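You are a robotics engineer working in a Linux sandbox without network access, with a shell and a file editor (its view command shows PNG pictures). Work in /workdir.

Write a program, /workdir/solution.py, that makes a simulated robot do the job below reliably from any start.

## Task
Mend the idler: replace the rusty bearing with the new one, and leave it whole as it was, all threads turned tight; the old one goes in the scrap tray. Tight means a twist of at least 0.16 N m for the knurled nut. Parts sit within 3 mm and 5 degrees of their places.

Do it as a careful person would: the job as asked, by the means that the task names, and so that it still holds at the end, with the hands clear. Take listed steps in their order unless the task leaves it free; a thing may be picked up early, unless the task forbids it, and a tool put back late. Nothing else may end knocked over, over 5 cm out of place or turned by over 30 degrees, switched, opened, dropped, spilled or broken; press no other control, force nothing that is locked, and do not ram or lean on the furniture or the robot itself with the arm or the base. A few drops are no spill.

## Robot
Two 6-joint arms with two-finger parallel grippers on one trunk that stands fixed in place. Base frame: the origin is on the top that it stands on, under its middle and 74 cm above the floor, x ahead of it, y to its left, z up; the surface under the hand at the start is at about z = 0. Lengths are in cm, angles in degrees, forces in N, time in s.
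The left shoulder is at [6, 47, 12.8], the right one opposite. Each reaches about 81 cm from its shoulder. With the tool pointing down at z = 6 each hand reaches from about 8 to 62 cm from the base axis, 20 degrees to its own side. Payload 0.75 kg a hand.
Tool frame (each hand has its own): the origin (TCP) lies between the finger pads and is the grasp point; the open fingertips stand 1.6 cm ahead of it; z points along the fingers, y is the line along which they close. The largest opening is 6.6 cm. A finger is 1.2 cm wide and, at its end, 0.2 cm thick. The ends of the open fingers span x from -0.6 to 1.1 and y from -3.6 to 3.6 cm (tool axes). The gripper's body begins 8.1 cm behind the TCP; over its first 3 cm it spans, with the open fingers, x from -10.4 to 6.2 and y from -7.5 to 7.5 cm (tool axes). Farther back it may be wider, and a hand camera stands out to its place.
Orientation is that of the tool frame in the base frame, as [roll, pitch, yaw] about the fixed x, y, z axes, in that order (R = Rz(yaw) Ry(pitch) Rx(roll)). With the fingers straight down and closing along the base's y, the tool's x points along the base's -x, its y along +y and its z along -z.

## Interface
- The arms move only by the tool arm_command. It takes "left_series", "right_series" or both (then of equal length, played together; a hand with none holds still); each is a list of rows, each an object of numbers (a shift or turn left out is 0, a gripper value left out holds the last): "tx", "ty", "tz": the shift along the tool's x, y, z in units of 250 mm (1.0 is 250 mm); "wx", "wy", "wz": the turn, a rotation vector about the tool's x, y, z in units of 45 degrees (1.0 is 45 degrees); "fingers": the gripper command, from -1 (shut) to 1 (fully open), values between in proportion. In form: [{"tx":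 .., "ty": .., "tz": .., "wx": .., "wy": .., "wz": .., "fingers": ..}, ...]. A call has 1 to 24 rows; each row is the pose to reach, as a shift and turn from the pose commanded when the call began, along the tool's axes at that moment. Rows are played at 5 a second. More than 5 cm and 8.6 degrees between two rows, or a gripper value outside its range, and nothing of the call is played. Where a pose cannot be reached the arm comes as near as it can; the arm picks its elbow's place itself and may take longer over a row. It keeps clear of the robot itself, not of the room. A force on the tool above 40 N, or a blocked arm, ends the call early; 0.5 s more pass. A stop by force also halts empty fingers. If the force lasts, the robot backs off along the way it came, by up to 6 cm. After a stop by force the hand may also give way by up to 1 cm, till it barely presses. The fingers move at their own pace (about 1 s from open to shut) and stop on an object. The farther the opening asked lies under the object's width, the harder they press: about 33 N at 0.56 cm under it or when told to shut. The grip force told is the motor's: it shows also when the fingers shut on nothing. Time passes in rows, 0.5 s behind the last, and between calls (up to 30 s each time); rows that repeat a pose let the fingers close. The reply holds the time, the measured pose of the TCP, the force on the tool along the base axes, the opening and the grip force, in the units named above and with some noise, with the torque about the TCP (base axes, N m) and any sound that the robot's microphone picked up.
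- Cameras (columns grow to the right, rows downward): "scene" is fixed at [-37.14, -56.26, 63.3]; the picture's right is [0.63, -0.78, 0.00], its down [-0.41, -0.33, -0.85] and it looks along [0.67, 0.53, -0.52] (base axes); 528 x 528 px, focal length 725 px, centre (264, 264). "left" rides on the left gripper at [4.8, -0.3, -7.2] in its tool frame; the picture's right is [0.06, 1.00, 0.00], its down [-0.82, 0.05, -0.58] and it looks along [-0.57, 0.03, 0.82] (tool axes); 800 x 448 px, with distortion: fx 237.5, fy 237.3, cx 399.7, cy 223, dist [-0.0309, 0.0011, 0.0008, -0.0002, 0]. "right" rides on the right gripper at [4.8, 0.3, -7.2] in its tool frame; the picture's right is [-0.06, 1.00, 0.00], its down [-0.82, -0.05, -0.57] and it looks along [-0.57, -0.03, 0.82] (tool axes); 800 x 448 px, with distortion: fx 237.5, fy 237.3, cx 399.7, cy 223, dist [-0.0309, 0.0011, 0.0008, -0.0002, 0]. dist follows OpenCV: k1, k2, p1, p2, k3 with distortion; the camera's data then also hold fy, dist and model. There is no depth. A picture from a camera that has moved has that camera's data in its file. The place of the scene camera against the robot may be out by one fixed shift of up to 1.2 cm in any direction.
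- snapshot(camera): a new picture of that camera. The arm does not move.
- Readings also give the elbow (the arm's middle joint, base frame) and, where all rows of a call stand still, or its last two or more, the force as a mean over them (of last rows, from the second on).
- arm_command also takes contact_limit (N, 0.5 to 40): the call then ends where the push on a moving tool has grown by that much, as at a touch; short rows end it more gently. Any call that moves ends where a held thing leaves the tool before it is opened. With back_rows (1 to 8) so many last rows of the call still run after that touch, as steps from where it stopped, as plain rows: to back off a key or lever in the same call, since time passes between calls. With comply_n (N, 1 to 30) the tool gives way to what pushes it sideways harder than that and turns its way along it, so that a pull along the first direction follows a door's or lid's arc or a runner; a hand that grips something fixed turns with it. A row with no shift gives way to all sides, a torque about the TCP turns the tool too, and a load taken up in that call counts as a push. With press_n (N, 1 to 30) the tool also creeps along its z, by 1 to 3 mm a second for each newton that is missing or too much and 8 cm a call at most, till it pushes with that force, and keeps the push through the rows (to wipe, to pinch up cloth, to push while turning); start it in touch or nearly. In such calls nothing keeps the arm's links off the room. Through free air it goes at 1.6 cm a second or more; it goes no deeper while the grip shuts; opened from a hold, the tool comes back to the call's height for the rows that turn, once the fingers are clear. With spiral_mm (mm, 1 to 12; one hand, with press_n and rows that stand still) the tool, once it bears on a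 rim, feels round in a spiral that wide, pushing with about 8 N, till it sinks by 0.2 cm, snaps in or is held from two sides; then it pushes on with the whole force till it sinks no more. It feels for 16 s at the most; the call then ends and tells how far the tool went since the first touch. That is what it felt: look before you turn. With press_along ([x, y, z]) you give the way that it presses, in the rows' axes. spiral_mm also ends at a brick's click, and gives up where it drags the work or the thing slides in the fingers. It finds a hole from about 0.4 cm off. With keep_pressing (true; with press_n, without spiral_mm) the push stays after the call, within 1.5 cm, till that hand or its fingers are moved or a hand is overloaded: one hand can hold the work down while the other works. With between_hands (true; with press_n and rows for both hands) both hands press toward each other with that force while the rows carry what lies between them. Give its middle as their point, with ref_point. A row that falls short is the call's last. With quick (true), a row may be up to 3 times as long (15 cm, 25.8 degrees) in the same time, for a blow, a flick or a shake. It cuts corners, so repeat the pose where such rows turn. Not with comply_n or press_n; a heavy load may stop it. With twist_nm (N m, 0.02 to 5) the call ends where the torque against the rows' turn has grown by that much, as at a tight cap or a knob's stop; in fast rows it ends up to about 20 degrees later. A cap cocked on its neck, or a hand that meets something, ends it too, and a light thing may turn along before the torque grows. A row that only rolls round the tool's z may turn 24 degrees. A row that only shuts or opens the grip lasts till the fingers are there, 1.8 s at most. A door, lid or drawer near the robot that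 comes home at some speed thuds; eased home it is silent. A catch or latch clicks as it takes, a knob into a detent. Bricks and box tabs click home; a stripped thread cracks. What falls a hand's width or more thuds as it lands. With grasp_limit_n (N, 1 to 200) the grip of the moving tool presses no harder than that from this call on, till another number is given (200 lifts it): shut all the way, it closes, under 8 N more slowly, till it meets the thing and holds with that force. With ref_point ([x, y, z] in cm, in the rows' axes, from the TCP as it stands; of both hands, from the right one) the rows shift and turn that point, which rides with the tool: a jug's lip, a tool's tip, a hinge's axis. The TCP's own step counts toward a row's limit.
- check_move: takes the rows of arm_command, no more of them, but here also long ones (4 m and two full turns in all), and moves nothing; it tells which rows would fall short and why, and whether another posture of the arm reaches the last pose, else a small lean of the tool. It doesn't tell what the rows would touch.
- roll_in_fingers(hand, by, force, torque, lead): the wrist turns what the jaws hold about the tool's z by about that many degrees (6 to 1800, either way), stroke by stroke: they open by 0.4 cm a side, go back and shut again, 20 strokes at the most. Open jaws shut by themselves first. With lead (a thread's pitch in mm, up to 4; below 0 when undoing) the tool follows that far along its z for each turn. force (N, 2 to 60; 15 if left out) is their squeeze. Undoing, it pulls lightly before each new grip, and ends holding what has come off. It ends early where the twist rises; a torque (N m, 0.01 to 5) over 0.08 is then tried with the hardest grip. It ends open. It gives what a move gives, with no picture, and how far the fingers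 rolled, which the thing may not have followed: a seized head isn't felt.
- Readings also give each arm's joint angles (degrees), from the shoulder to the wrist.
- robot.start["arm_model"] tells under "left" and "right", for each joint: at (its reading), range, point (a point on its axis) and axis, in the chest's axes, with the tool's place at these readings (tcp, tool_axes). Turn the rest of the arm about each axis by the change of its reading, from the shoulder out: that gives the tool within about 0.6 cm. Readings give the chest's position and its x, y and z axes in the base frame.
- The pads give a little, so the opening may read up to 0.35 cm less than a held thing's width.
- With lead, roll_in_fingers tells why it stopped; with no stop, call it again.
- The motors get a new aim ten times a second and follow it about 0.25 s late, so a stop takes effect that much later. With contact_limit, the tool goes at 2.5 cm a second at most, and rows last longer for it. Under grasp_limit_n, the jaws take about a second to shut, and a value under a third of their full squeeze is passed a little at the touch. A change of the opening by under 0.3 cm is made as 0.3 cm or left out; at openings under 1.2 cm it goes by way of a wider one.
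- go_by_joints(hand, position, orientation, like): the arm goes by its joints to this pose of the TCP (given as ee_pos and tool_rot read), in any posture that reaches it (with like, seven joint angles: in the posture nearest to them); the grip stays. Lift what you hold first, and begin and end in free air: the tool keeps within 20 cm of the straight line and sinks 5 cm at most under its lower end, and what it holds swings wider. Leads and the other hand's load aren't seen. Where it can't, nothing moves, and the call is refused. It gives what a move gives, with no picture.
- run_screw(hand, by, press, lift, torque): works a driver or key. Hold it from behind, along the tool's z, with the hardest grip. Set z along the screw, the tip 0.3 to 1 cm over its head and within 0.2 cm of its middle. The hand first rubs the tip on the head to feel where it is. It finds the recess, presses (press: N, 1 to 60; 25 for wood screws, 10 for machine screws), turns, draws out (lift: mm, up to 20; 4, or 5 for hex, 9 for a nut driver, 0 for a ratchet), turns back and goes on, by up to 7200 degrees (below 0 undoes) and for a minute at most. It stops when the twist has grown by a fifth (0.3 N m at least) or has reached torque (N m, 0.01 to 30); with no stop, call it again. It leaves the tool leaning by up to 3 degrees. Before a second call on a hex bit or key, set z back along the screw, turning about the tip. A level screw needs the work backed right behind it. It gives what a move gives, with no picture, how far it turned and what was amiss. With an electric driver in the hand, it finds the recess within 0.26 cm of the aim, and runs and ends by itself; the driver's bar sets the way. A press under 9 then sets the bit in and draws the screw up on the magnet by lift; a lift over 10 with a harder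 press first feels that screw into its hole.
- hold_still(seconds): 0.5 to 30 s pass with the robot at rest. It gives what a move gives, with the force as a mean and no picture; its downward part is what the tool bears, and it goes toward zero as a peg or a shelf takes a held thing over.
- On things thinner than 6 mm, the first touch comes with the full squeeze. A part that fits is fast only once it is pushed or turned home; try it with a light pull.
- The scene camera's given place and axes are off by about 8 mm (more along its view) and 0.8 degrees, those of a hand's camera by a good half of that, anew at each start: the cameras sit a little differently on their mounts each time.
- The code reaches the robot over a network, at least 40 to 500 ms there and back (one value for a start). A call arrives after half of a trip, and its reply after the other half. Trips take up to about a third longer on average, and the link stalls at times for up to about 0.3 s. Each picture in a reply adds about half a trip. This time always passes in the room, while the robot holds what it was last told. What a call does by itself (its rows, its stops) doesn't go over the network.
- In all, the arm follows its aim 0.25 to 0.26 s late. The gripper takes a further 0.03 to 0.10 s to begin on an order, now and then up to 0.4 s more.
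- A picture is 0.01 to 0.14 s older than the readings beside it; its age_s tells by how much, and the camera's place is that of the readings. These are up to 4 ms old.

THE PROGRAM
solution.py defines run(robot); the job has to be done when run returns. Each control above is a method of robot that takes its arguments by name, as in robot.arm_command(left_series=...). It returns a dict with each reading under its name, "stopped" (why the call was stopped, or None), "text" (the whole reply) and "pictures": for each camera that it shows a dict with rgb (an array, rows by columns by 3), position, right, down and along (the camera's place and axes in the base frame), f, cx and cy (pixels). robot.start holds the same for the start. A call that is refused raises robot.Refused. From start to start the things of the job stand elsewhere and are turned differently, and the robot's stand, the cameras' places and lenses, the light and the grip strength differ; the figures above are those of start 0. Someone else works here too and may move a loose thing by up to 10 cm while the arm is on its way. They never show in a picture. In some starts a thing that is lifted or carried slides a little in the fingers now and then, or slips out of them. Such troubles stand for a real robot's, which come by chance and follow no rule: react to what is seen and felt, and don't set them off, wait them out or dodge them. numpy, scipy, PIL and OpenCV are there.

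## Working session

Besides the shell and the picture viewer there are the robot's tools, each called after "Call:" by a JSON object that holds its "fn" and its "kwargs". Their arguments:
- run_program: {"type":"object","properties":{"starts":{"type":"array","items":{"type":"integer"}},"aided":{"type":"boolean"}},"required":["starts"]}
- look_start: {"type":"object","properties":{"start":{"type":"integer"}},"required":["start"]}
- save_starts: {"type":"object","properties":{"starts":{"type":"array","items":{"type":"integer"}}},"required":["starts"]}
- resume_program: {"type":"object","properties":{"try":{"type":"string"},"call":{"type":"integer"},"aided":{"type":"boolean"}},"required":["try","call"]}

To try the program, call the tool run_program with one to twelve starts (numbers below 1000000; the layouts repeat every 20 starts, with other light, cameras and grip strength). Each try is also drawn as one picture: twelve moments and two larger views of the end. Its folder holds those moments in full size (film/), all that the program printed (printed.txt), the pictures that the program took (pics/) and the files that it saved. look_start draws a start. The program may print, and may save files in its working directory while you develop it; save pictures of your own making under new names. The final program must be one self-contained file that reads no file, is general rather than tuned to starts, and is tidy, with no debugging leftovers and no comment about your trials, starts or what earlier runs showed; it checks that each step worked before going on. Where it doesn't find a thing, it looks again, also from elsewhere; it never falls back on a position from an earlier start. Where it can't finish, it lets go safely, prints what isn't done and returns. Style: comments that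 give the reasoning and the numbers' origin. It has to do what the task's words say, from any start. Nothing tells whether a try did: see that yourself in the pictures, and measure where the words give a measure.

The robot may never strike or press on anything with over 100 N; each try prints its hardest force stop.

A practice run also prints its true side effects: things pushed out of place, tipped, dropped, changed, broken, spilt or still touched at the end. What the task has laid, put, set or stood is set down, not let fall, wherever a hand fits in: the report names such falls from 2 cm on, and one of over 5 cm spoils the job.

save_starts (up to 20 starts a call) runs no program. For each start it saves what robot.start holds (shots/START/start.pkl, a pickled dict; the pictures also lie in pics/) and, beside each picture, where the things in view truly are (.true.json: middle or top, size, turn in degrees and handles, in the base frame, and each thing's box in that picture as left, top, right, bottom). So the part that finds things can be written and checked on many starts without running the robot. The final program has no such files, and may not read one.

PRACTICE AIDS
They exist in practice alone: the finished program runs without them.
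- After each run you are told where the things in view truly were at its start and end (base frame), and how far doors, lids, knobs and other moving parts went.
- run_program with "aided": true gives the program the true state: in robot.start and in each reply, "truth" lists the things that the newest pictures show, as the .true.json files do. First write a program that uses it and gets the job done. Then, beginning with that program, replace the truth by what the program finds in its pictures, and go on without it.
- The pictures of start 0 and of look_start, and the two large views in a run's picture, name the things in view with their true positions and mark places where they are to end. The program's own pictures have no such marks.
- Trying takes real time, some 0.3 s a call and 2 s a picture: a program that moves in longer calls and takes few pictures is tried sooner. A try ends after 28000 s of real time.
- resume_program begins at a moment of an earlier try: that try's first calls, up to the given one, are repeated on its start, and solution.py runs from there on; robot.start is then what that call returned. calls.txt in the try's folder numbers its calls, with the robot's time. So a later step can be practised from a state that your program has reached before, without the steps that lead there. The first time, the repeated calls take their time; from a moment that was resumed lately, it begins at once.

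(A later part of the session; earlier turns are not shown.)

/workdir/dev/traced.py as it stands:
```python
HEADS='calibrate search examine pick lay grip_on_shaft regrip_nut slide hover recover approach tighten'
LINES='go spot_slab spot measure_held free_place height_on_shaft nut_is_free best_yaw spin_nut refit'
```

```bash
cd /workdir && sed -n 1,400p src/d_job.py
```

```text
# ----------------------------------------------------------------- the bench

class Bench:
    """What lies where on the table, and how the hands look at it and move over it."""
    CELL, EXTENT = .5, 70  # the map of the table, centred on the robot

    def __init__(self, robot):
        self.arms = [Arm(robot, side) for side in SHOULDER]
        self.mounted = {part: part.seat for part in (OLD, STACK, NUT)}  # on the shaft, with their heights
        self.lying = {}  # loose parts, with their last known poses
        cells = int(2 * self.EXTENT / self.CELL) + 1
        self.wood, self.paper = np.zeros((2, cells, cells), bool)
        self.leaflet = np.full((cells, cells), 99.)  # distance from the leaflet, below 0 behind it
        # The scene camera is a few cm out, which is enough to tell the hands where to look.
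        scene = Picture(robot.start['pictures']['scene'])
        idler, self.tray, self.board = (self.spot_slab(scene, scene.told, (25, 0), *slab, 50)[0]
                                        for slab in ((PLATE, 'green'), (TRAY, 'red'), (BOARD, 'brown')))
        self.main, self.helper = self.by_distance(idler)
        self.main.expect_bracket(idler)

    def by_distance(self, M):
        return sorted(self.arms, key=lambda arm: arm.distance(M[:3, 3]))

    def in_reach(self, arm, M):
        """Within 61 cm of its shoulder a hand gets to the table leaning by 11 degrees at most."""
        return arm.distance(M[:3, 3]) < 61 or arm is self.by_distance(M)[0]

    # Keeping clear

    def cell(self, P):
        index = np.round((np.asarray(P)[..., :2] + self.EXTENT) / self.CELL).astype(int).clip(0, len(self.wood) - 1)
        return index[..., 1], index[..., 0]

    def chart(self, picture, camera):
        """Adds a picture to the map. The leaflet is a large pale patch where no view shows wood."""
        tones, seen, _ = picture.plan(inv(camera), 0, self.EXTENT, self.CELL)
        self.wood |= seen & painted(tones, 'wood')
        self.paper |= seen & painted(tones, 'grey') & (tones[0] > -.3)
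        card = cv2.morphologyEx(np.uint8(self.paper & ~self.wood), cv2.MORPH_CLOSE, np.ones((9, 9)))
        card = cv2.morphologyEx(card, cv2.MORPH_OPEN, np.ones((21, 21))) > 0
        if card.any():
            self.leaflet = (distance_transform_edt(~card) - distance_transform_edt(card)) * self.CELL

    def cylinders(self):
        """What stands on the plate, as (radius, from, to)."""
        return SHAFT + [(r, z + a, z + b) for part, z in self.mounted.items() for r, a, b in part.solid]

    def obstacles(self, but=None):
        """Rounded boxes as (frame, half length, half width, corner radius, top)."""
        bracket = self.main.bracket()
        boxes = [(np.eye(4), 0, 0, 6, 13)]  # the foot of the robot's post, and those of the arms
        boxes += [(pose(None, at * [1, 1, 0]), 0, 0, 11, 14) for at in SHOULDER.values()]
        boxes += [(bracket, *PLATE[:2], 0, PLATE[2])] + [(bracket, 0, 0, r, top) for r, _, top in self.cylinders()]
        boxes += [(self.tray, *TRAY[:2], 0, TRAY[2]), (self.board, *BOARD[:2], 0, BOARD[2]), (self.board, 0, 0, *PEG)]
        for part, M in self.lying.items():
            if part is not but:
                boxes += [(pose(None, [*M[:2, 3], 0]), 0, 0, r, M[2, 3] + top) for r, _, top in part.solid]
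        return boxes

    def clearance(self, P, boxes):
        """Distance from each point to the nearest obstacle."""
        # The leaflet, 27 cm high, leans back by half its height; a third is counted on.
        least = np.where(P[:, 2] < 29, self.leaflet[self.cell(P)] + P[:, 2] / 3, 99)
        least = np.minimum(least, np.hypot(P[:, 0] + .27 * (P[:, 2] - 6), P[:, 1]) - 3.5)  # the post leans back too
        for frame, length, width, radius, top in boxes:
            beside = norm(np.maximum(np.abs(carry(inv(frame), P)[:, :2]) - [length, width], 0), axis=1) - radius
            least = np.minimum(least, np.maximum(beside, P[:, 2] - top))
        return least

    @staticmethod
    def hand(opening):
        """Points on the hand, from the fingertips: fingers, rail, the housings at both sides, and wrist."""
        half = [(x, opening / 2 + out, z) for z, out, wide in ((0, .2, .5), (-1.5, 1, .9), (-3, 1.7, 1.4), (-6, 3.4, 2.2))
                for x in (-wide, wide)]
        half += [(x, y, -9.6) for x in (-3, 0, 3) for y in (2.5, 5, 7.5)]
        half += [(x, y, z) for x, z in ((-10.8, -9.6), (-8.5, -9.6), (-6, -9.6), (4, -7.5), (6, -7.5)) for y in (.8, 2.4)]
        half += [(x, y, z) for x, y in ((-5, 0), (-3.5, 3.5), (0, 5), (3.5, 3.5), (5, 0)) for z in (-15, -22)]
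        return np.vstack([half, np.multiply(half, [1, -1, 1])])

    def room(self, arm, poses):
        """The least clearance of the hand and what it holds over these poses."""
        P = self.hand(arm.opening)
        if arm.part:
            P = np.vstack([P] + [carry(arm.held, circle(k * arm.part.solid[0][0], 0, 10)[0]) for k in (.3, 1)])
        return self.clearance(np.vstack([carry(M, P) for M in poses]), self.obstacles()).min()

    def go(self, arm, goal):
        """Up, across and down, no higher than it takes to clear everything."""
        start, step = arm.tool(), 1.5 if arm.part else 3
        for z in np.arange(max(start[2, 3], goal[2, 3]), 60, 1.):
            ends = [arm.leaned_in(at_height(M, z), -.4) for M in (start, goal)]
            if self.room(arm, arm.line(*ends, 1.5)) > 1 or z > 26:
                break
        stops = [start] + [M for M, end in zip(ends, (start, goal)) if z - end[2, 3] > .5] + [goal]
        arm.play([M for A, B in zip(stops, stops[1:]) for M in arm.line(A, B, step)])
        if norm(gap(arm.tool(), goal)[:3]) > .8 and not arm.stopped:
            arm.move(goal)
        if norm(gap(arm.tool(), goal)[:3]) > 2:
            raise Trouble(f'the {arm.side} arm did not get to {np.round(goal[:3, 3])}')

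    def rest(self, arm):
        goal = pose(pointing_down(180), [30, SHOULDER[arm.side][1], 24])
        if norm(gap(arm.tool(), goal)[:3]) > 2:
            self.go(arm, goal)

    def free_place(self, radius, arms, spared=None):
        """A patch of bare wood of this radius, near the idler, that these arms reach upright."""
        bare = cv2.morphologyEx(np.uint8(self.wood), cv2.MORPH_CLOSE, np.ones((7, 7)))  # knots are wood too
        P = np.array([[x, y, 0.] for x in range(50) for y in range(-45, 45)])
        boxes = [(*box[:4], 99) for box in self.obstacles()] + ([] if spared is None else [(spared, 0, 0, 4, 99)])
        room = np.minimum(distance_transform_edt(bare)[self.cell(P)] * self.CELL, self.clearance(P, boxes))
        from_shaft = norm(P - self.main.bracket()[:3, 3], axis=1)
        cost = 10 * np.maximum(radius - room, 0) + np.maximum(radius + 3 - room, 0) + np.abs(from_shaft - 17) / 4
        for arm in arms:
            reach, limit = arm.distance(P), 54 if arm is self.main else 59
            cost += 5 * np.maximum(reach - limit, 0) + np.maximum(reach - 46, 0) / 3 + np.maximum(28 - reach, 0)
            cost += 50 * arm.behind_post(P)
        return pose(None, P[cost.argmin()])

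    # Looking

    def view(self, arm, place, back, height, swing=0):
        """Takes a picture from `back` beside a place and `height` above the table,
        or from as near to that as the arm reaches and the hand has room."""
        for rise, turn in product(range(0, 30, 3), (0, 30, -30, 60, -60)):
            yaw = arm.heading(place) + swing + turn
            for out in range(back, back + 40):
                # The fingers leave the picture free up to 25 degrees ahead of the tool's axis.
                axes = pointing_down(yaw, max(0, azimuth([height + rise, out]) - 18))
                goal = pose(axes, [*place[:2], height + rise] + rz(yaw) @ [out, 0, 0] - axes @ arm.lens()[:3, 3])
                if arm.reaches(goal, 2.5):
                    break
            if arm.reaches(goal, 2.5) and self.room(arm, [goal]) > 1.5 and not arm.behind_post(goal[:3, 3]):
                self.go(arm, goal)
                return arm.snap()
        raise Trouble(f'the {arm.side} hand has no view of {np.round(place)}')

    def sight(self, arm, moved=.03, picture=None):
        """Corrects the arm's pose against the bracket, and tells whether that was seen."""
        cylinders = self.cylinders()
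        if arm.part is STACK:
            z = (arm.tool() @ arm.held)[2, 3]
            cylinders += [(r, z + a, z + b) for r, a, b in STACK.solid]
        return arm.sight(picture or arm.snap(), cylinders, moved)

    def sight_widely(self, arm, picture, moved=0.):
        """The same, where the bracket may be some cm from where it is expected."""
        M = inv(arm.camera()) @ arm.bracket()
        slab, _ = find_slab(picture, M, PLATE, 'green', 14, range(-16, 17, 2))
        return arm.sight(picture, self.cylinders(), moved, M @ slab)

    @staticmethod
    def spot_slab(picture, camera, near, size, colour, half):
        """Pose and score of the plate, the board or the tray within `half` of a place."""
        around, cell = pose(None, [*near[:2], 0]), .5 if half > 30 else .3
        M, _ = find_slab(picture, inv(camera) @ around, size, colour, half, range(0, 180, 12), cell)
        fine, score = find_slab(picture, inv(camera) @ around @ M, size, colour, 13, range(-8, 9, 2))
        return around @ M @ fine, score

    def seek_slab(self, arm, first, size, colour, name):
        """Looks for a slab at `first`, then all over this arm's side of the table.
        One that is seen in full scores over 0.5, other things under 0.3."""
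        side = np.sign(SHOULDER[arm.side][1])
        for place in [first[:2, 3]] + [np.array([x, side * y]) for y in (30, 10) for x in (28, 12, 40)]:
            for _ in range(2):
                if arm.distance(place) > (85 if size is PLATE else 66):
                    break
                picture = self.view(arm, place, 9, 32)
                M, score = self.spot_slab(picture, arm.camera(), place, size, colour, 30)
                if score > .35 and norm(M[:2, 3] - place) < 7:
                    return picture, M
                if score < .2:
                    break
                place = M[:2, 3]
        raise Trouble(f'the {name} was not found')

    def find_bracket(self, arm):
        picture, M = self.seek_slab(arm, self.main.bracket(), PLATE, 'green', 'idler')
        arm.expect_bracket(M)
        return picture

    def locate_camera(self, arm):
        """Finds the camera's place on the gripper from the fingers, seen against bare wood."""
        for x, share in (20, .5), (14, .4), (28, .6), (24, .3):
            picture = self.view(arm, np.array([x, share * SHOULDER[arm.side][1]]), 6, 30)
            mount = fit_fingers(picture, arm.mount, arm.opening)
            if mount is not None:
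                arm.mount = mount
                return
        raise Trouble(f'the {arm.side} camera does not show the fingers')

    def calibrate(self, arm):
        """Three views of the bracket from different sides fix the arm's errors."""
        arm.release(6.6)
        self.locate_camera(arm)
        good = self.sight_widely(arm, self.find_bracket(arm))
        for swing in 40, -40, 0, 20, -20:
            picture = self.view(arm, arm.bracket()[:3, 3], 9, 26, swing)
            if self.sight_widely(arm, picture):
                self.chart(picture, arm.camera())
                good += 1
                if good == 3:
                    return
        raise Trouble(f'the {arm.side} hand could not be calibrated')

    def survey(self):
        """Calibrates both arms, finds the tray and the spare, and maps the table."""
        at_tray, at_board = self.by_distance(self.tray)
        self.rest(self.main)
        for arm in self.helper, self.main:
            self.calibrate(arm)
            if arm is self.helper:
                self.main.expect_bracket(arm.bracket())
            if arm is at_tray:
                picture, self.tray = self.seek_slab(arm, self.tray, TRAY, 'red', 'scrap tray')
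            else:
                picture, self.board = self.seek_slab(arm, self.board, BOARD, 'brown', 'spares board')
            self.chart(picture, arm.camera())
            self.chart(self.view(arm, np.array([16, SHOULDER[arm.side][1] / 3]), 6, 34), arm.camera())
            if arm is at_board:
                self.search(arm, NEW, self.board[:3, 3])
            self.rest(arm)
        self.main, self.helper = sorted(self.arms, key=lambda arm: arm.distance(arm.bracket()[:3, 3]))

    def spot(self, picture, camera, part, near, half):
        """The pose of a part that lies within `half` of a place, flat or propped up, or None."""
        around, top, fits = pose(None, [*near[:2], .4]), part.solid[-1][2], []
        axes = [np.eye(3)] + [rz(yaw) @ ry(30) for yaw in range(0, 360, 90) if part is not STACK]
        slant = 1 if part is STACK else 15
        others = [M[:3, 3] for other, M in self.lying.items() if other is not part]
        for blob in find_blobs(picture, inv(camera) @ around, part, half):
            place = carry(around, blob)
            if self.leaflet[self.cell(place)] < -2 or any(norm(place - other) < 2 for other in others):
                continue
            for axis in axes:
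                guess = pose(axis, place + [0, 0, top]) @ pose(None, [0, 0, -top])
                M, share = fit_part(picture, part, inv(camera) @ guess, (1, 1, .5, slant, slant, .01), .6)
                if -1.2 < (camera @ M)[2, 3] < 2.2 and lean(camera @ M) < 50:
                    fits.append((share - lean(camera @ M) / 500, camera @ M))
        share, M = max(fits, key=lambda fit: fit[0], default=(0, None))
        # The pulley's steps are all one grey, so fewer of its edges show.
        return M if share > (.4 if part is STACK else .65) else None

    def search(self, arm, part, near):
        """Looks for a part at a place from three sides, then in two rings around that."""
        looks = [(near, 24, 0), (near, 20, 50), (near, 20, -50)]
        looks += [(near + rz(yaw) @ [reach, 0, 0], 24, 0) for reach in (12, 24) for yaw in range(0, 360, 60)]
        for place, height, swing in looks:
            if 18 < arm.distance(place) < 72 and norm(place[:2]) > 6 and self.leaflet[self.cell(place)] > -3:
                M = self.spot(self.view(arm, place, 6, height, swing), arm.camera(), part, place, 16)
                if M is not None:
                    self.lying[part] = M
                    return M
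        raise Trouble(f'the {part.name} was not found')

    @staticmethod
    def refit(picture, camera, part, M, search):
        """Fits a part whose axis is known. Gives its pose and the share of its edges found."""
        M, share = fit_part(picture, part, inv(camera) @ M, (1, 1, .4, .3, .3, .01), search)
        return camera @ M, share

    def examine(self, arm, part, M):
        """A ring seen face-on doesn't show its slant, so it is viewed from two sides,
        and the axis that suits both pictures is taken. Gives None if it has gone."""
        to_face = pose(None, [0, 0, part.solid[-1][2]])
        face = (M @ to_face)[:3, 3]
        views = [(self.view(arm, face, 7, 13, swing), arm.camera()) for swing in (-45, 45)]
        guesses = [pose(axis, face) @ inv(to_face) for axis in [np.eye(3)] + [rz(a) @ ry(30) for a in range(0, 360, 90)]]
        options = guesses[:1] + [camera @ fit_part(picture, part, inv(camera) @ guess, (1, 1, .5, 15, 15, .01), .8)[0]
                                 for picture, camera in views for guess in guesses]
        scores = []
        for k, option in enumerate(options):
            fits = [self.refit(*view, part, option, .8) for view in views]
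            scores.append((np.mean([share for _, share in fits]) + .06 * (k == 0), k, fits[-1][0]))  # flat if in doubt
        share, _, M = max(scores)
        return M if share > .55 else None

    @staticmethod
    def measure_held(arm, picture=None):
        """Where the part sits in the hand. The jaws centre it and square it along
        their y; it can slide along x and z and swing about y."""
        picture = picture or arm.snap()
        picture.blind[:] = 0  # its top is in front of the fingers
        M, share = fit_part(picture, arm.part, inv(arm.lens()) @ arm.held, (.5, .05, .4, .7, 6, .01), .5)
        if share > .35:
            arm.held = arm.lens() @ M
        return share > .35

    @staticmethod
    def height_on_shaft(arm, picture, part, guesses):
        """The height of a part's underside on the shaft, or None if it isn't seen there."""
        picture.blind[:] = 0
        fits = [fit_part(picture, part, inv(arm.camera()) @ arm.on_shaft(z), (.04, .04, .3, .5, .5, .01)) for z in guesses]
        M, share = max(fits, key=lambda fit: fit[1])
        return (arm.camera() @ M)[2, 3] if share > .4 else None


# ------------------------------------------------------------------- the job

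class Job(Bench):
    """Each step works from whatever state it finds, so after a mishap it is simply run again."""
    FULL_GRIP = 200  # lifts the limit on the grip, which leaves about 33 N
    STACK_WEIGHT = 3.6  # N
    OVER_NUT = 13  # fingertips at this height pass over the whole idler
    STROKE, PITCH = 2 * ROLL_LIMIT, .125  # of the wrist, and of the stud's M8 thread
    TIGHT, TIGHT_ENOUGH = .28, .24  # N m as read: the 0.16 asked, up to 0.07 of the wrist's friction, and a margin

    # Picking up and setting down

    @staticmethod
    def grip_pose(part, M, yaw, tilt, aside):
        """The tool's pose to grip a part at M, its axis `aside` from the fingertips' middle."""
        place = carry(M, [0, 0, part.grip if lean(M) < 8 else part.solid[0][2] / 2 - .05])
        return pose(pointing_down(yaw, tilt), place + rz(yaw) @ [aside, 0, 0])

    @staticmethod
    def in_jaws(arm, M):
        """The pose in the hand of a part that was at M when the jaws shut on it."""
        D = inv(arm.tool()) @ M
        return pose(np.diag([1., -1, -1]) @ ry(azimuth([-D[2, 2], D[0, 2]])), D[:3, 3] * [1, 0, 1])

    @staticmethod
    def holding_at(arm, place, yaw):
        """The tool's pose that holds the part upright with its underside at `place`."""
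        return pose(rz(yaw), place) @ inv(arm.held)

    def best_yaw(self, arm, part, poses, opening):
        """Of these tool poses the one with most room, and then with the least roll. Where
        the hand has to lean to reach, the line that the jaws close along should stay level."""
        boxes, P = self.obstacles(part), self.hand(opening)

        def worth(M):
            room, roll = self.clearance(carry(M, P), boxes), abs(arm.joints_for(M)[5])
            return (np.minimum(room, 2.5).mean() * 8 + min(room.min(), 1.5)
                    - roll / 150 - 9 * (roll > 150) - lean(M) / 5 - 20 * abs(M[2, 1]))

        return max((arm.leaned_in(M, 1.5) for M in poses), key=worth)

    def pick(self, arm, part, aside=0., tilt=0.):
        """One attempt to pick up a loose part. It may get moved, so it is looked at
        again at each stage of the way down."""
        opening = part.width + 1.6
        arm.release(opening)
        M = self.search(arm, part, self.lying[part][:3, 3])
        if not self.in_reach(arm, M):
            return
        if part is not STACK:
            M = self.examine(arm, part, M)
            if M is None:
                return
        self.lying[part] = M
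        yaws = arm.heading(M[:3, 3]) + (np.zeros(1) if tilt else np.arange(-150, 151, 15))
        if lean(M) > 8:  # it leans on something: close along the line it rocks on
            yaws = azimuth(M[:2, 2]) + np.array([0, 180])
        grasp = self.best_yaw(arm, part, [self.grip_pose(part, M, yaw, tilt, aside) for yaw in yaws], opening)
        offset = grasp[:3, 3] - M[:3, 3]
        self.go(arm, arm.leaned_in(raised(grasp, 5)))
        for height in (5, 2.4, 0, 0):
            if height < 5:
                goal = arm.leaned_in(raised(grasp, height))
                arm.move(goal, .6)
                arm.settle(goal, *((.15, .3) if height else (.07, .12)))
            M, share = self.refit(arm.snap(), arm.camera(), part, M, .8 if height else .3)
            grasp = pose(grasp[:3, :3], M[:3, 3] + offset)
            if share < .35 or (height == 0 and norm(gap(arm.tool(), grasp)[:3]) < .17):
                break
        if share >= .35 and arm.grip(part, self.FULL_GRIP):
            arm.held, arm.load = self.in_jaws(arm, M), self.STACK_WEIGHT * (part is STACK)
            del self.lying[part]
            arm.rise(2, .5)
            if not self.measure_held(arm):
                self.lay(arm, M)
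        else:
            arm.release(opening)
            arm.rise(4)

    def take(self, arm, part, aside=0., tilt=0.):
        """Gets a loose part into this hand, by way of the other if it lies out of reach."""
        other, = set(self.arms) - {arm}
        for _ in range(7):
            if arm.part is part:
                return
            if other.part is part:
                self.lay(other, self.free_place(5, self.arms))
            elif self.in_reach(arm, self.lying[part]):
                self.rest(other)
                self.pick(arm, part, aside, tilt)
            else:
                self.rest(arm)
                self.pick(other, part)
        raise Trouble(f'the {part.name} could not be picked up')

    def take_upright(self, part, aside, tilt=0.):
        """A part that sits askew in the jaws is laid flat and taken again."""
        for _ in range(4):
            self.take(self.main, part, aside, tilt)
            if abs(lean(self.main.held) - tilt) < 4:
                return
```

```bash
cd /workdir && sed -n 400,770p src/d_job.py
```

```text
                return
            self.set_aside(part)
        raise Trouble(f'the {part.name} does not sit straight in the jaws')

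    def lay(self, arm, M):
        """Sets the held part down at M, lowering it until the table bears it, and sees that it stays."""
        part, place = arm.part, M[:3, 3]
        yaws = arm.heading(place) + np.arange(-150, 151, 15)
        yaw = azimuth(self.best_yaw(arm, part, [self.holding_at(arm, place, yaw) for yaw in yaws], part.width + 1)[:2, 0])

        def touching():
            goal = self.holding_at(arm, place, yaw)
            if lean(arm.held) > 8 and part is not STACK:  # askew in the hand: it is left to tip flat
                goal = pose(pointing_down(yaw), goal[:3, 3])
            goal = arm.leaned_in(goal, 1.5)
            rim = np.vstack([carry(arm.held, circle(part.solid[0][0], 0, 12)[0]), [0, 0, 0]])
            return raised(goal, place[2] - carry(goal, rim)[:, 2].min())

        self.go(arm, arm.leaned_in(raised(touching(), 2.5)))
        self.measure_held(arm)
        arm.move(raised(touching(), .8), .5)
        if not arm.lower(raised(touching(), -1.5)):
            raise Trouble(f'nothing bears the {part.name}')
        self.lying[part] = pose(None, (arm.tool() @ arm.held)[:3, 3])
        arm.let_go(part.width + 1)
        arm.rise(3.5, .7)
        M, share = self.refit(arm.snap(), arm.camera(), part, self.lying[part], .8)
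        self.lying[part] = M if share > .35 else self.search(arm, part, place)

    def set_aside(self, part):
        """Lays a part down near the idler, sparing the place where the hands pass things over."""
        self.take(self.main, part)
        self.lay(self.main, self.free_place(part.solid[0][0] + 3, [self.main], self.free_place(5, self.arms)))

    # Work at the shaft

    def stack_tilt(self):
        """How far the hand has to lean to lift the pulley clear of the stud."""
        arm = self.main
        place = arm.on_shaft(STUD_TOP + STACK.grip + 1.5)[:3, 3]
        return round(lean(arm.leaned_in(pose(pointing_down(arm.heading(place)), place), .8)))

    def shaft_yaw(self, part):
        """The pulley hides all of the plate but its ends, so with it the camera goes over one."""
        bracket = self.main.bracket()
        heading = self.main.heading(bracket[:3, 3])
        if part is STACK and not self.stack_tilt():
            return heading + wrap(2 * (azimuth(bracket[:2, 0]) - heading)) / 2
        return heading

    def round_shaft(self, z, aside, yaw=None, tilt=0.):
        """The tool's pose with the fingertips at height z round the shaft."""
        yaw = azimuth(self.main.tool()[:2, 0]) if yaw is None else yaw
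        return pose(pointing_down(yaw, tilt), self.main.on_shaft(z)[:3, 3] + rz(yaw) @ [aside, 0, 0])

    def held_at(self, z, yaw):
        """The tool's pose with the held part on the shaft's axis, its underside at height z."""
        return self.holding_at(self.main, self.main.on_shaft(z)[:3, 3], yaw)

    def approach(self, goal):
        """Goes to goal(), a pose over the shaft, and makes sure that the bracket is still under it."""
        arm = self.main
        for _ in range(4):
            self.go(arm, goal())
            picture = arm.snap()
            if not self.sight(arm, .1, picture):
                self.sight_widely(arm, self.find_bracket(arm))
            elif norm(gap(arm.tool(), goal())[:3]) < 1:
                return picture
        raise Trouble('the bracket is not seen from over the shaft')

    def grip_on_shaft(self, part, aside):
        """Brings the open jaws down the shaft to a part and shuts them on it."""
        arm, z, tilt = self.main, self.mounted[part] + part.grip, self.stack_tilt() * (part is STACK)
        over = max(self.OVER_NUT, self.mounted[part] + part.solid[-1][2] + 1.4)
        arm.release(part.width + 1.4)
        self.approach(lambda: self.round_shaft(over, aside, self.shaft_yaw(part), tilt))
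        yaw = self.shaft_yaw(part)
        arm.settle(self.round_shaft(over, aside, yaw, tilt), .15, .4)
        if z < over - 4:
            arm.move(self.round_shaft(z + 2.5, aside, yaw, tilt))
            self.sight(arm)
        arm.move(self.round_shaft(z, aside, yaw, tilt), .4)
        self.sight(arm)
        arm.settle(self.round_shaft(z, aside, yaw, tilt), .08, .1)
        self.shut_on(part, self.FULL_GRIP)

    def shut_on(self, part, newtons):
        arm = self.main
        if not arm.grip(part, newtons):
            raise Trouble(f'the jaws missed the {part.name}')
        arm.held = self.in_jaws(arm, arm.on_shaft(self.mounted[part]))

    def slide(self, part, z):
        """Moves the held part along the shaft toward height z until it is there or stalls.

        The bearings drag with up to 25 N, more than the loose bracket weighs (18 N).
        Twisting them to and fro turns most of that drag sideways, and the pull is kept
        to 8 N so that the table still holds the bracket against the twist."""
        arm = self.main
        yaw, now = azimuth(arm.tool()[:2, 0]), (arm.tool() @ arm.held)[2, 3]
        sense, weight = np.sign(z - now), self.STACK_WEIGHT * (part is STACK)
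        angles = np.zeros(6) if part is STACK else np.r_[np.tile([1, 3, 1, -1, -3, -1], 3), 0, 0] * 11.5
        shares = np.minimum(np.arange(1, len(angles) + 1) / (len(angles) - 1), 1)
        force, limit, pace, stalls = 3 * (part is not STACK), 20 if sense < 0 and part is NEW else 8, .6, 0
        self.mounted[part] = now
        while sense * (z - now) > .12 and stalls < 3:
            path = [arm.joints_for(self.held_at(h, yaw)) for h in now + sense * min(pace, abs(z - now)) * shares]
            arm.set_way(path[-1] - path[0])
            arm.load = weight + sense * force
            arm.send([q + arm.lag(q, arm.way) + [0, 0, 0, 0, 0, a] for q, a in zip(path, angles)], quick=True)
            picture = arm.snap()
            if not self.sight(arm, .05, picture) and part is not STACK:
                self.sight_widely(arm, picture, .5)
            before, now = now, (arm.tool() @ arm.held)[2, 3]
            progress, self.mounted[part] = sense * (now - before), now
            if progress < .12 and abs(z - now) < .45 and force > 2:
                break
            stalls += progress < .12 and force == limit
            force = min(force + 2 * (progress < .4), limit)
            pace = np.clip(progress + (.7 if part is STACK else .2), .5, 1.6)
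        arm.load = weight
        return now

    def draw_off(self, part):
        """Draws the uppermost part off the shaft, unless it is off already."""
        if part in self.mounted:
            self.grip_on_shaft(part, .12)
            if self.slide(part, STUD_TOP + (1.2 if part is STACK else .7)) < STUD_TOP + .2:
                raise Trouble(f'the {part.name} sticks on the shaft')
            del self.mounted[part]

    def hover(self, z, yaw, within):
        """Holds the part at height z on the shaft's axis, as the camera sees the two."""
        arm = self.main
        arm.move(self.held_at(z, yaw), .3, free=False)
        for _ in range(4):
            picture = arm.snap()
            self.sight(arm, .03, picture)
            self.measure_held(arm, picture)
            if norm(gap(arm.tool(), self.held_at(z, yaw))[:2]) < 1.2 * within:
                return
            arm.settle(self.held_at(z, yaw), within, .15)

    def bring_over(self, part, aside, roll=0):
        """Fetches a part and holds it above the stud. Gives the hand's yaw."""
        tilt = self.stack_tilt() * (part is STACK)
        self.take_upright(part, aside, tilt)
        picture = self.approach(lambda: self.held_at(STUD_TOP + 1.2, self.shaft_yaw(part) - roll))
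        if not self.measure_held(self.main, picture) or abs(lean(self.main.held) - tilt) > 5:
            raise Trouble(f'the {part.name} has shifted in the jaws')
        return self.shaft_yaw(part) - roll

    def seat(self, part):
        """Threads a part over the stud, onto the shaft below that, and down to its seat."""
        arm = self.main
        if part in self.mounted:
            self.grip_on_shaft(part, .28)
        else:
            yaw = self.bring_over(part, .28)
            for _ in range(4):
                self.hover(STUD_TOP + .35, yaw, .08)  # the bore clears the stud by 0.2
                self.hover(SHAFT_STEP + .35, yaw, .05)
                arm.lower(self.held_at(SHAFT_STEP - .6, yaw))
                if self.slide(part, SHAFT_STEP - 1.5) < SHAFT_STEP - .8:
                    break
                self.slide(part, STUD_TOP + .3)
                del self.mounted[part]
            else:
                raise Trouble(f'the {part.name} does not go onto the shaft')
        felt = self.slide(part, part.seat - .25)
        arm.let_go(part.width + 1.2)
        arm.rise(max(3, self.OVER_NUT - arm.tool()[2, 3]))
        picture = arm.snap()
        self.sight(arm, .1, picture)
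        seen = self.height_on_shaft(arm, picture, part, felt + np.array([0, -.3, .3]))
        if felt > part.seat + .2 or seen is None or seen > part.seat + .3:
            raise Trouble(f'the {part.name} is not down on its seat')
        self.mounted[part] = part.seat

    # The nut

    def regrip_nut(self, roll, aside, newtons):
        """Winds the open jaws back to `roll`, reads the nut's height and takes it anew."""
        arm, z = self.main, self.mounted[NUT]
        arm.release(4)
        arm.settle(self.round_shaft(z + NUT.grip, TIP[0]), .15, .25)
        arm.roll(roll - arm.q[5])
        picture = arm.snap()
        seen = self.height_on_shaft(arm, picture, NUT, z + np.array([0, -.3, .3])) if self.sight(arm, .05, picture) else None
        z = self.mounted[NUT] = z if seen is None else seen
        arm.settle(self.round_shaft(z + NUT.grip, aside), .1, .15)
        self.shut_on(NUT, newtons)

    def spin_nut(self, sense, **options):
        """One stroke, with the nut on the wrist's axis and under a light grip. Tells if it ran freely."""
        arm = self.main
        self.regrip_nut(-sense * ROLL_LIMIT, TIP[0] - .05, 18)
        if sense > 0:
            arm.press(3)  # or the thread would draw the bracket up against the joints' friction
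        near_seat = sense > 0 and self.mounted[NUT] < NUT.seat + .2
        turned = arm.roll(sense * self.STROKE, 14 if near_seat else 20, **options)
        self.mounted[NUT] -= self.PITCH * turned / 360
        return abs(turned) > self.STROKE - 30 and abs(arm.twist) < .16

    def nut_is_free(self):
        """Pulls with about 7 N: a nut that is off its thread comes up with the hand."""
        arm = self.main
        start = arm.tool()
        arm.play([raised(start, dz) for dz in (.2, .4, .6, .8, .8)], free=False)
        free = arm.tool()[2, 3] - start[2, 3] > .3
        if not free:
            arm.press(.5)
        return free

    def unscrew(self):
        """Breaks the nut loose under the full grip, then spins it till it lifts off."""
        arm = self.main
        self.grip_on_shaft(NUT, 0)
        arm.roll(-50, 3)
        if abs(arm.twist) > .2:
            raise Trouble('the nut does not break loose')
        for _ in range(14):
            self.spin_nut(-1)
            if self.mounted[NUT] > STUD_TOP - .2 and self.nut_is_free():
                del self.mounted[NUT]
                return arm.rise(.8, .4)
        raise Trouble('the nut does not come off')

    def start_nut(self):
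        """Sets the nut on the stud and gives it one stroke. It is not let go until a pull shows that it holds."""
        arm = self.main
        yaw = self.bring_over(NUT, TIP[0] - .05, 6 - ROLL_LIMIT)
        for _ in range(5):
            self.hover(STUD_TOP + .4, yaw, .06)
            arm.lower(self.held_at(STUD_TOP - .8, yaw), .1, .15)
            if arm.roll(self.STROKE, 15, twist_nm=.12) < self.STROKE - 40:  # cocked on the thread
                arm.roll(-self.STROKE, 15)
            if not self.nut_is_free():
                self.mounted[NUT] = STUD_TOP - .15
                return
            arm.rise(.3)
            arm.roll(-self.STROKE)
        raise Trouble('the thread does not take')

    def tighten(self):
        """Turns under the full grip, in steps, and tells whether the twist got high enough.
        At about 0.3 N m the pads slide on the knurl, so the thread is never at risk."""
        arm, twists = self.main, []
        self.regrip_nut(-20, 0, self.FULL_GRIP)
        while len(twists) < 12 and max(twists, default=0) < self.TIGHT:
            arm.roll(4, 2)
            twists.append(abs(arm.twist))
        return max(twists) > self.TIGHT_ENOUGH

    # The steps

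    def take_nut_off(self):
        if NUT in self.mounted:
            self.unscrew()
        self.set_aside(NUT)

    def take_pulley_off(self):
        self.draw_off(STACK)
        self.set_aside(STACK)

    def scrap_old_bearing(self):
        self.draw_off(OLD)
        arm = self.main if self.in_reach(self.main, self.tray) else self.helper
        self.take(arm, OLD)
        _, self.tray = self.seek_slab(arm, self.tray, TRAY, 'red', 'scrap tray')
        self.lay(arm, raised(self.tray, TRAY_FLOOR))
        if (np.abs((inv(self.tray) @ self.lying[OLD])[:2, 3]) > np.subtract(TRAY[:2], 1)).any():
            raise Trouble('the rusty bearing is not in the tray')
        self.rest(self.helper)

    def screw_nut_on(self):
        arm = self.main
        if NUT in self.mounted:
            self.grip_on_shaft(NUT, 0)
        else:
            self.start_nut()
        for _ in range(14):
            if not self.spin_nut(1, twist_nm=.1) and self.mounted[NUT] < NUT.seat + .15 and self.tighten():
                break
        else:
            raise Trouble('the nut does not come tight')
        arm.let_go(4.5)
        arm.rise(2.5)
        picture = arm.snap()
        self.sight(arm, .05, picture)
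        z = self.height_on_shaft(arm, picture, NUT, [NUT.seat])
        if z is None or abs(z - NUT.seat) > .2:
            raise Trouble('the nut does not bear on the washer')

    def withdraw(self):
        for arm in self.arms:
            self.rest(arm)

    def steps(self):
        return [('look round', self.survey),
                ('take the nut off', self.take_nut_off),
                ('take the pulley off', self.take_pulley_off),
                ('scrap the rusty bearing', self.scrap_old_bearing),
                ('fit the new bearing', lambda: self.seat(NEW)),
                ('put the pulley back', lambda: self.seat(STACK)),
                ('screw the nut tight', self.screw_nut_on),
                ('withdraw the hands', self.withdraw)]

    # Mishaps

    def recover(self):
        """Takes the hands into free air and finds out where a part has got to."""
        for arm in self.arms:
            arm.resync()
            here = arm.tool()[:3, 3]
            at_shaft = norm((here - self.main.bracket()[:3, 3])[:2]) < 2.5
            if arm.lost:
                self.lying[arm.lost] = pose(None, here * [1, 1, 0])
            part = arm.lost or (arm.part if arm.part in self.mounted else None)
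            if part or not arm.part:
                arm.let_go(4.7)
            arm.lost = None
            if here[2] < 22:
                arm.rise(max(3, at_shaft * (self.OVER_NUT - here[2])))
            if part and at_shaft:
                self.mounted.pop(part, None)
                picture = arm.snap()
                self.sight(arm, .2, picture)
                z = self.height_on_shaft(arm, picture, part, np.arange(part.seat, STUD_TOP + .2, .35))
                if z is None:
                    self.lying[part] = self.main.on_shaft(0)
                else:
                    self.mounted[part] = z
                    self.lying.pop(part, None)

    def persist(self, step, errors):
        """Runs a step, and after a mishap again, five times in all."""
        for tries_left in range(4, -1, -1):
            try:
                if tries_left < 4:
                    self.recover()
                return step()
            except errors:
                if not tries_left:
                    raise

    def give_up(self):
        """Sets down whatever is held and takes the hands away."""
        self.recover()
        for arm in self.arms:
            if arm.part:
                self.lay(arm, self.free_place(arm.part.solid[0][0] + 3, [arm]))
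            self.rest(arm)


def run(robot):
    job, errors = Job(robot), (Trouble, robot.Refused)
    steps = job.steps()
    for k, (_, step) in enumerate(steps):
        try:
            job.persist(step, errors)
        except errors as error:
            print(f'Stopped because {error}. Not done: {", ".join(name for name, _ in steps[k:])}.')
            try:
                job.persist(job.give_up, errors)
            except errors as error:
                print(f'The hands are not clear because {error}.')
            return
    print('The idler has its new bearing, the nut is tight and the rusty bearing is in the scrap tray.')
```

Call:
{"fn": "resume_program", "kwargs": {"try": "019_start5", "call": 185, "aided": true}}

```text
start 5: the program ran to its end; ended at 492 s after 98 calls; force stops 0; side effects: none; picture: runs/020_start5/film.png
truly, at the start (base frame, cm): idler bracket middle [41.0, 4.7, 5.5], turned -57.0 degrees; new bearing middle [38.3, 35.3, 1.5], turned -165.0 degrees; step pulley middle [41.0, 4.7, 6.4], turned -57.0 degrees; flanged bush middle [41.0, 4.7, 8.4], turned -57.0 degrees; end washer middle [41.0, 4.7, 9.9], turned -57.0 degrees; knurled nut middle [41.0, 4.7, 10.9], turned -57.0 degrees; scrap top [42.2, -27.1, 0.4], turned -122.0 degrees; scrap tray middle [42.2, -27.1, 1.3], turned -122.0 degrees; pulley leaflet middle [62.3, 1.2, 13.3], turned -87.0 degrees; spares board middle [38.6, 37.6, 0.8], turned -123.0 degrees
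truly, at the end (base frame, cm): idler bracket middle [40.8, 5.0, 5.5], turned -60.0 degrees; new bearing middle [38.3, 35.3, 1.5], turned -165.0 degrees; step pulley middle [27.2, 17.8, 2.5], turned -58.0 degrees; end washer middle [27.2, 17.8, 6.0], turned -59.0 degrees; knurled nut middle [38.4, 21.0, 0.8], turned -39.0 degrees; rusty bearing middle [42.1, -27.3, 1.0], turned -110.0 degrees; scrap top [42.2, -27.1, 0.4], turned -122.0 degrees; spares board middle [38.6, 37.6, 0.8], turned -123.0 degrees; scrap tray middle [42.2, -27.1, 1.3], turned -122.0 degrees
scrap@185 DONE 283 491.6 left wall 425 cpu 4
```

```bash
cd /workdir && grep -E "TRUE idler|=====|STOPPED|TROUBLE|SOUND" runs/020_start5/trace.txt | head -40; cat dev/t23.py; cat dev/tr.sh; cat dev/build.py; ls dev
```

```text
 185  306.9  ===== scrap
 188  311.3            TRUE idler bracket [41.0, 4.7, 5.5] 0 -57.0
 196  324.3          TRUE idler bracket [41.0, 4.7, 5.5] 0 -56.0
 198  329.0          TRUE idler bracket [41.0, 4.7, 5.5] 0 -57.0
 204  343.1          TRUE idler bracket [41.0, 4.8, 5.5] 0 -57.0
 210  357.2          TRUE idler bracket [40.9, 4.9, 5.5] 0 -58.0
 212  361.9          TRUE idler bracket [40.9, 4.9, 5.5] 0 -59.0
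 218  376.0          TRUE idler bracket [40.8, 4.9, 5.5] 0 -59.0
 220  380.7          TRUE idler bracket [40.8, 5.0, 5.5] 0 -60.0
exec(open('/workdir/dev/base.py').read())
def show(run,a,b):
    print(run,a,b)
    for c in load(run)['calls']:
        if a<=c['n']<=b and c['part']:
            M=forward(c['side'],c['q']); C=forward(c['side'],c['qc'])
            print('  ',c['n'],'z',round(M[2,3],2),'cmd-read',C[:3,3]-M[:3,3],'F',np.array(c['F']),'M',np.array(c['M']))
for a in sys.argv[1:]:
    r,x,y=a.split(':'); show(r,int(x),int(y))
#!/bin/bash
# tr.sh run from to [exclude-regex] [width]
awk -v a=$2 -v b=$3 '$1+0>=a && $1+0<=b' /workdir/runs/$1/trace.txt | sed -E 's/ +/ /g; s/^ //; s/^([0-9]+) [0-9.]+ /\1 /; s/= None //; s/lean /l/; s/(right|left), //; s/\[ /[/g; s/ \]/]/g; s/(settle|move|go)\([^)]*\)/\1/' | grep -vE "> |release|best_yaw|${4:-NOTHING}" | cut -c1-${5:-150}
import sys,pickle,os
# build.py [final] | [resume=TRY:STEP] [until=STEP] [verbose]
opt=dict((a.split('=')+[''])[:2] for a in sys.argv[1:])
s=''.join(open(f'/workdir/src/{f}.py').read() for f in ('a_geo','b_vis','c_arm','d_job'))
if 'final' not in opt:
    res=None
    if 'resume' in opt:
        t,st=opt['resume'].split(':'); res=('/workdir/runs/'+t,st)
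        print('call',pickle.load(open(f'{res[0]}/ck_{st}.pkl','rb'))['n'])
    s+=f"\nRESUME={res!r}; UNTIL={opt.get('until','')!r}; VERBOSE={'verbose' in opt}\n"
    s+=open('/workdir/dev/traced.py').read()+open('/workdir/dev/harness.py').read()
    if 'extra' in opt: s+=open('/workdir/dev/'+opt['extra']).read()
open('/workdir/solution.py','w').write(s); compile(s,'solution.py','exec')
arm.py
base.py
build.py
dbg.py
exp1.py
exp2.py
exp3.py
exp4.py
exp5.py
exp6.py
exp7.py
exp8.py
exp9.py
harness.py
kin.py
lm.py
m2.py
mont.py
names.py
pm.py
sub.py
t1.py
t10.py
t11.py
t12.py
t13.py
t14.py
t15.py
t16.py
t17.py
t18.py
t19.py
t2.py
t20.py
t21.py
t22.py
t23.py
t3.py
t4.py
t5.py
t6.py
t7.py
t8.py
t9.py
tr.sh
traced.py
vis.py
```

```bash
cd /workdir && cat src/a_geo.py; cat dev/harness.py 2>/dev/null | head -130
```

```text
"""Mend the idler: nut off, pulley stack off, swap the bearing, stack on, nut tight.

The joints are soft and their readings are some degrees out, while the parts fit
the shaft to a fraction of a millimetre. So each arm calibrates itself on the
bracket's plate, seen by its hand camera, and measures every part it holds with
that same camera. Lengths are in cm, angles in degrees, poses are 4 x 4 matrices.
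"""
from collections import namedtuple
from itertools import product

import cv2
import numpy as np
from numpy.linalg import inv, norm
from scipy.ndimage import distance_transform_edt, gaussian_filter1d
from scipy.spatial.transform import Rotation


class Trouble(Exception):
    """A step did not work."""


# ------------------------------------------------------------------ geometry

def rx(angle):
    c, s = np.cos(np.radians(angle)), np.sin(np.radians(angle))
    return np.array([[1, 0, 0], [0, c, -s], [0, s, c]])


def ry(angle):
    c, s = np.cos(np.radians(angle)), np.sin(np.radians(angle))
    return np.array([[c, 0, s], [0, 1, 0], [-s, 0, c]])


def rz(angle):
    c, s = np.cos(np.radians(angle)), np.sin(np.radians(angle))
    return np.array([[c, -s, 0], [s, c, 0], [0, 0, 1]])


def pose(turn=None, place=(0, 0, 0)):
    M = np.eye(4)
    M[:3, 3] = place
    if turn is not None:
        M[:3, :3] = turn
    return M


def rotvec(M):
    return Rotation.from_matrix(M[:3, :3]).as_rotvec(degrees=True)


def twist(x):
    """The pose made of a shift x[:3] and a rotation vector x[3:]."""
    return pose(Rotation.from_rotvec(x[3:], degrees=True).as_matrix(), x[:3])


def gap(A, B):
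    """Shift and rotation vector from A to B, in A's axes."""
    D = inv(A) @ B
    return np.r_[D[:3, 3], rotvec(D)]


def carry(M, points):
    return np.asarray(points, float) @ M[:3, :3].T + M[:3, 3]


def raised(M, dz):
    return pose(None, [0, 0, dz]) @ M


def at_height(M, z):
    return raised(M, z - M[2, 3])


def azimuth(v):
    return np.degrees(np.arctan2(v[1], v[0]))


def wrap(angle):
    return (angle + 180) % 360 - 180


def lean(M):
    """Angle between the z axis of M and the vertical."""
    return np.degrees(np.arccos(min(1., abs(M[2, 2]))))


def pointing_down(yaw, tilt=0.):
    """Tool axes: the hand camera toward `yaw`, the fingers tilted away from it."""
    return rz(yaw) @ np.diag([1., -1, -1]) @ ry(-tilt)


# ---------------------------------------------------------------- kinematics
# Link lengths are those of robot.start["arm_model"]. The upper arm has a kink.

SHOULDER = {'left': np.array([6, 47, 12.8]), 'right': np.array([6, -47, 12.8])}
UPPER_ARM, KINK, FOREARM, HAND = 30.585, 11.227, 30.0, 19.98
ROLL_LIMIT = 166  # the wrist rolls to 170 either way


def links(side, q):
    frames = [pose(rz(q[0]), SHOULDER[side])]
    for step in (pose(ry(q[1])), pose(ry(q[2]), ry(KINK) @ [0, 0, UPPER_ARM]), pose(rz(q[3])),
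                 pose(ry(q[4]), [0, 0, FOREARM]), pose(rz(q[5]), [0, 0, HAND])):
        frames.append(frames[-1] @ step)
    return frames


def forward(side, q):
    return links(side, q)[-1]


def jacobian(side, q):
    """Shift and turn of the TCP in base axes for one degree of each joint."""
    frames = links(side, q)
    J = np.zeros((6, 6))
    for i, (F, k) in enumerate(zip(frames, (2, 1, 1, 2, 1, 2))):
        J[:, i] = np.r_[np.radians(np.cross(F[:3, k], frames[-1][:3, 3] - F[:3, 3])), F[:3, k]]
    return J


def backward(side, M):
    """Joint angles, elbow up, that put the TCP at M."""
    wrist = M[:3, 3] - HAND * M[:3, 2] - SHOULDER[side]
    d = norm(wrist)

    def corner(a, b, opposite):
        return np.degrees(np.arccos(np.clip((a * a + b * b - opposite ** 2) / (2 * a * b), -1, 1)))

    q0 = azimuth(wrist)
    q1 = azimuth([wrist[2], norm(wrist[:2])]) - corner(UPPER_ARM, d, FOREARM) - KINK
    q2 = 180 - corner(UPPER_ARM, FOREARM, d) + KINK
    W = (rz(q0) @ ry(q1 + q2)).T @ M[:3, :3]
    return np.array([q0, q1, q2, azimuth(W[:, 2]), np.degrees(np.arccos(W[2, 2])),
                     azimuth([-W[2, 0], W[2, 1]])])


def read_pose(reply, side):
    turn = Rotation.from_euler('xyz', reply[side + '_tool_rot'], degrees=True)
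    return pose(turn.as_matrix(), reply[side + '_ee_pos'])


# ======================= DEV HARNESS =======================
import pickle, traceback, sys, functools
np.set_printoptions(precision=2, suppress=True, linewidth=220)
class Proxy:
    def __init__(s, robot, n=0):
        s.r, s.n, s.start, s.Refused, s.truth, s.t = robot, n, robot.start, robot.Refused, {}, 0
        s.note(robot.start)
    def note(s, r):
        s.t = r.get('t', s.t); s.last = r
        for t in r.get('truth') or []:
            if 'centre' in t: s.truth[t['name']] = dict(t, n=s.n)
    def __getattr__(s, k):
        f = getattr(s.r, k)
        def g(**kw):
            try: r = f(**kw)
            except s.Refused as e: trace('REFUSED', e); print('[refused]', end=' '); raise
            s.n += 1; s.note(r); return r
        return g
TRACE = open('trace.txt', 'w'); LOG = []; CALLS = []; DEPTH = [0]; PX = [None]; JOB = [None]
def trace(*a):
    print(f'{PX[0].n:4d} {PX[0].t:6.1f} ' + '  ' * DEPTH[0], *a, file=TRACE, flush=True)
def brief(v):
    if isinstance(v, Arm): return v.side
    if isinstance(v, Part): return v.name
    if isinstance(v, Picture): return 'pic'
    if isinstance(v, np.ndarray): return f'{v[:3,3]}/{lean(v):.1f}' if v.shape == (4, 4) else str(v)
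    if isinstance(v, (float, np.floating)): return f'{v:.2f}'
    if isinstance(v, tuple) and len(v) < 4: return '(' + ','.join(map(brief, v)) + ')'
    if isinstance(v, (list, type({}.values()))): return f'[{len(v)}]'
    return str(v)[:60]
def tipof(a):
    B = a.bracket()[:3, 3] if a.anchor is not None else 0
    return f'tip {a.tool()[:3,3]-B} lean {lean(a.tool()):.1f} q5 {a.q[5]:.0f} open {a.opening:.2f} Mz {a.twist:.2f}' + (f' part {(a.tool()@a.held)[:3,3]-B}/{lean(a.tool()@a.held):.1f}' if a.part and a.held is not None else '') + (f' STOP {a.stopped}' if a.stopped else '')
def traced(cls, name, head=False):
    import inspect
    static = isinstance(inspect.getattr_static(cls, name), staticmethod); f = getattr(cls, name)
    def g(*a, **k):
        arm = next((x for x in a if isinstance(x, Arm)), None)
        if arm is None and not static and name not in ('spot', 'free_place'): arm = a[0].main
        args = ', '.join([brief(x) for x in a[0 if static else 1:]] + [f'{n}={brief(v)}' for n, v in k.items()])
        if name in ('refit', 'spot', 'spot_slab'): args = ''
        if head: trace(f'> {name}({args})')
        DEPTH[0] += 1
        try: r = f(*a, **k)
        finally: DEPTH[0] -= 1
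        if name != 'refit' or sys._getframe(1).f_code.co_name in ('pick', 'lay'):
            trace(f'< {name}' if head else f'{name}({args})', '=', brief(r), tipof(arm) if arm else '', f'held {brief(arm.held)}' if name == 'measure_held' else '')
        return r
    setattr(cls, name, staticmethod(g) if static else g)
for n in 'settle lower roll grip release move'.split(): traced(Arm, n)
for n in HEADS.split(): traced(Job, n, True)
for n in LINES.split(): traced(Job, n)
_snap, _call, _sight = Arm.snap, Arm.call, Arm.sight
SEEN = {}
def snap(self):
    p = _snap(self); P = PX[0]
    LOG.append(dict(n=P.n, side=self.side, cam=self.camera(), tool=self.tool(), B=None if self.anchor is None else self.bracket(), open=self.opening, mount=self.mount, lens=self.lens(), held=self.held, part=self.part and self.part.name, truth=P.last.get('truth'), fn=sys._getframe(1).f_code.co_name + '/' + sys._getframe(2).f_code.co_name))
    for k, t in P.truth.items():
        if t['n'] == P.n and 'leaflet' not in k:
            v = (t['centre'], t['tilt'], t['yaw'] if 'brack' in k or 'nut' in k else 0)
            if SEEN.get(k) != v: SEEN[k] = v; trace('      TRUE', k, *v)
    return p
def call(self, rows, **kw):
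    try: _call(self, rows, **kw)
    finally:
        r = PX[0].last; h = self.side
        CALLS.append(dict(n=PX[0].n, side=h, q=self.q, qc=self.command, way=self.way.copy(), F=r.get(h + '_mean force', r[h + '_force']), M=r[h + '_wrist_torque'], load=self.load, part=self.part and self.part.name))
        if self.stopped: trace('STOPPED', self.stopped, 'F', r[h + '_force'])
        for l in r['text'].split('\n'):
            if any(w in l.lower() for w in ('sound', 'thud', 'click', 'crack', 'heard')): trace('SOUND', l[:150])
        if VERBOSE and self.part: trace('   .', tipof(self), 'F', np.array(r.get(h + '_mean force', r[h + '_force'])))
def sight(self, *a, **k):
    b = inv(self.bracket()) @ self.tool(); r = _sight(self, *a, **k); d = (inv(self.bracket()) @ self.tool())[:3, 3] - b[:3, 3]
    trace('sighted', r, 'shift', d)
    if LOG: LOG[-1].update(cam=self.camera(), tool=self.tool(), B=self.bracket(), mount=self.mount, lens=self.lens())
    return r
Arm.snap, Arm.call, Arm.sight = snap, call, sight
PARTS = {p.name: p for p in (NUT, STACK, OLD, NEW)}
def enc(v):
    return ('part', v.name) if isinstance(v, Part) else ('arm', v.side) if isinstance(v, Arm) else ('list', [enc(x) for x in v]) if isinstance(v, list) else ('dict', [(enc(k), enc(x)) for k, x in v.items()]) if isinstance(v, dict) else ('raw', v)
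def dump(job):
    return dict(n=PX[0].n, job={k: enc(v) for k, v in job.__dict__.items()}, arms={a.side: {k: enc(v) for k, v in a.__dict__.items() if k != 'robot'} for a in job.arms})
def restore(robot, S):
    job = Job.__new__(Job); arms = {h: Arm.__new__(Arm) for h in S['arms']}
    dec = lambda e: PARTS[e[1]] if e[0] == 'part' else arms[e[1]] if e[0] == 'arm' else [dec(x) for x in e[1]] if e[0] == 'list' else {dec(k): dec(x) for k, x in e[1]} if e[0] == 'dict' else e[1]
    for h, a in arms.items(): a.__dict__.update({k: dec(v) for k, v in S['arms'][h].items()}, robot=robot)
    job.__dict__.update({k: dec(v) for k, v in S['job'].items()})
    return job
SHORT = 'survey nutoff stackoff scrap newon stackon nuton rest'.split()
_ti = Trouble.__init__
def ti(self, *a):
    _ti(self, *a); trace('TROUBLE', *a); print(f'[{PX[0].n}: {a[0]}]', end=' ')
Trouble.__init__ = ti
def run(robot):
    import time; t0 = time.time()
    S = pickle.load(open(f'{RESUME[0]}/ck_{RESUME[1]}.pkl', 'rb')) if RESUME else None
    P = PX[0] = Proxy(robot, S['n'] if S else 0)
    job = JOB[0] = restore(P, S) if S else Job(P)
    steps = list(zip(SHORT, [f for _, f in job.steps()]))
    if S: steps = steps[SHORT.index(RESUME[1]):]
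    try:
        for name, step in steps:
            pickle.dump(dump(job), open(f'ck_{name}.pkl', 'wb'))
            trace('=====', name); print(f'{name}@{P.n}', end=' ')
            job.persist(step, (Trouble, robot.Refused))
            if name == UNTIL: break
        print('DONE', P.n, P.t, job.main.side, f'wall {time.time() - t0:.0f} cpu {time.process_time():.0f}')
    except Exception as e:
        trace(traceback.format_exc()); print('FAILED', P.n, repr(e))
    pickle.dump(dict(pics=LOG, calls=CALLS), open('log.pkl', 'wb'))
```

```bash
cd /workdir && python3 dev/build.py verbose
```

```text
(no output)
```

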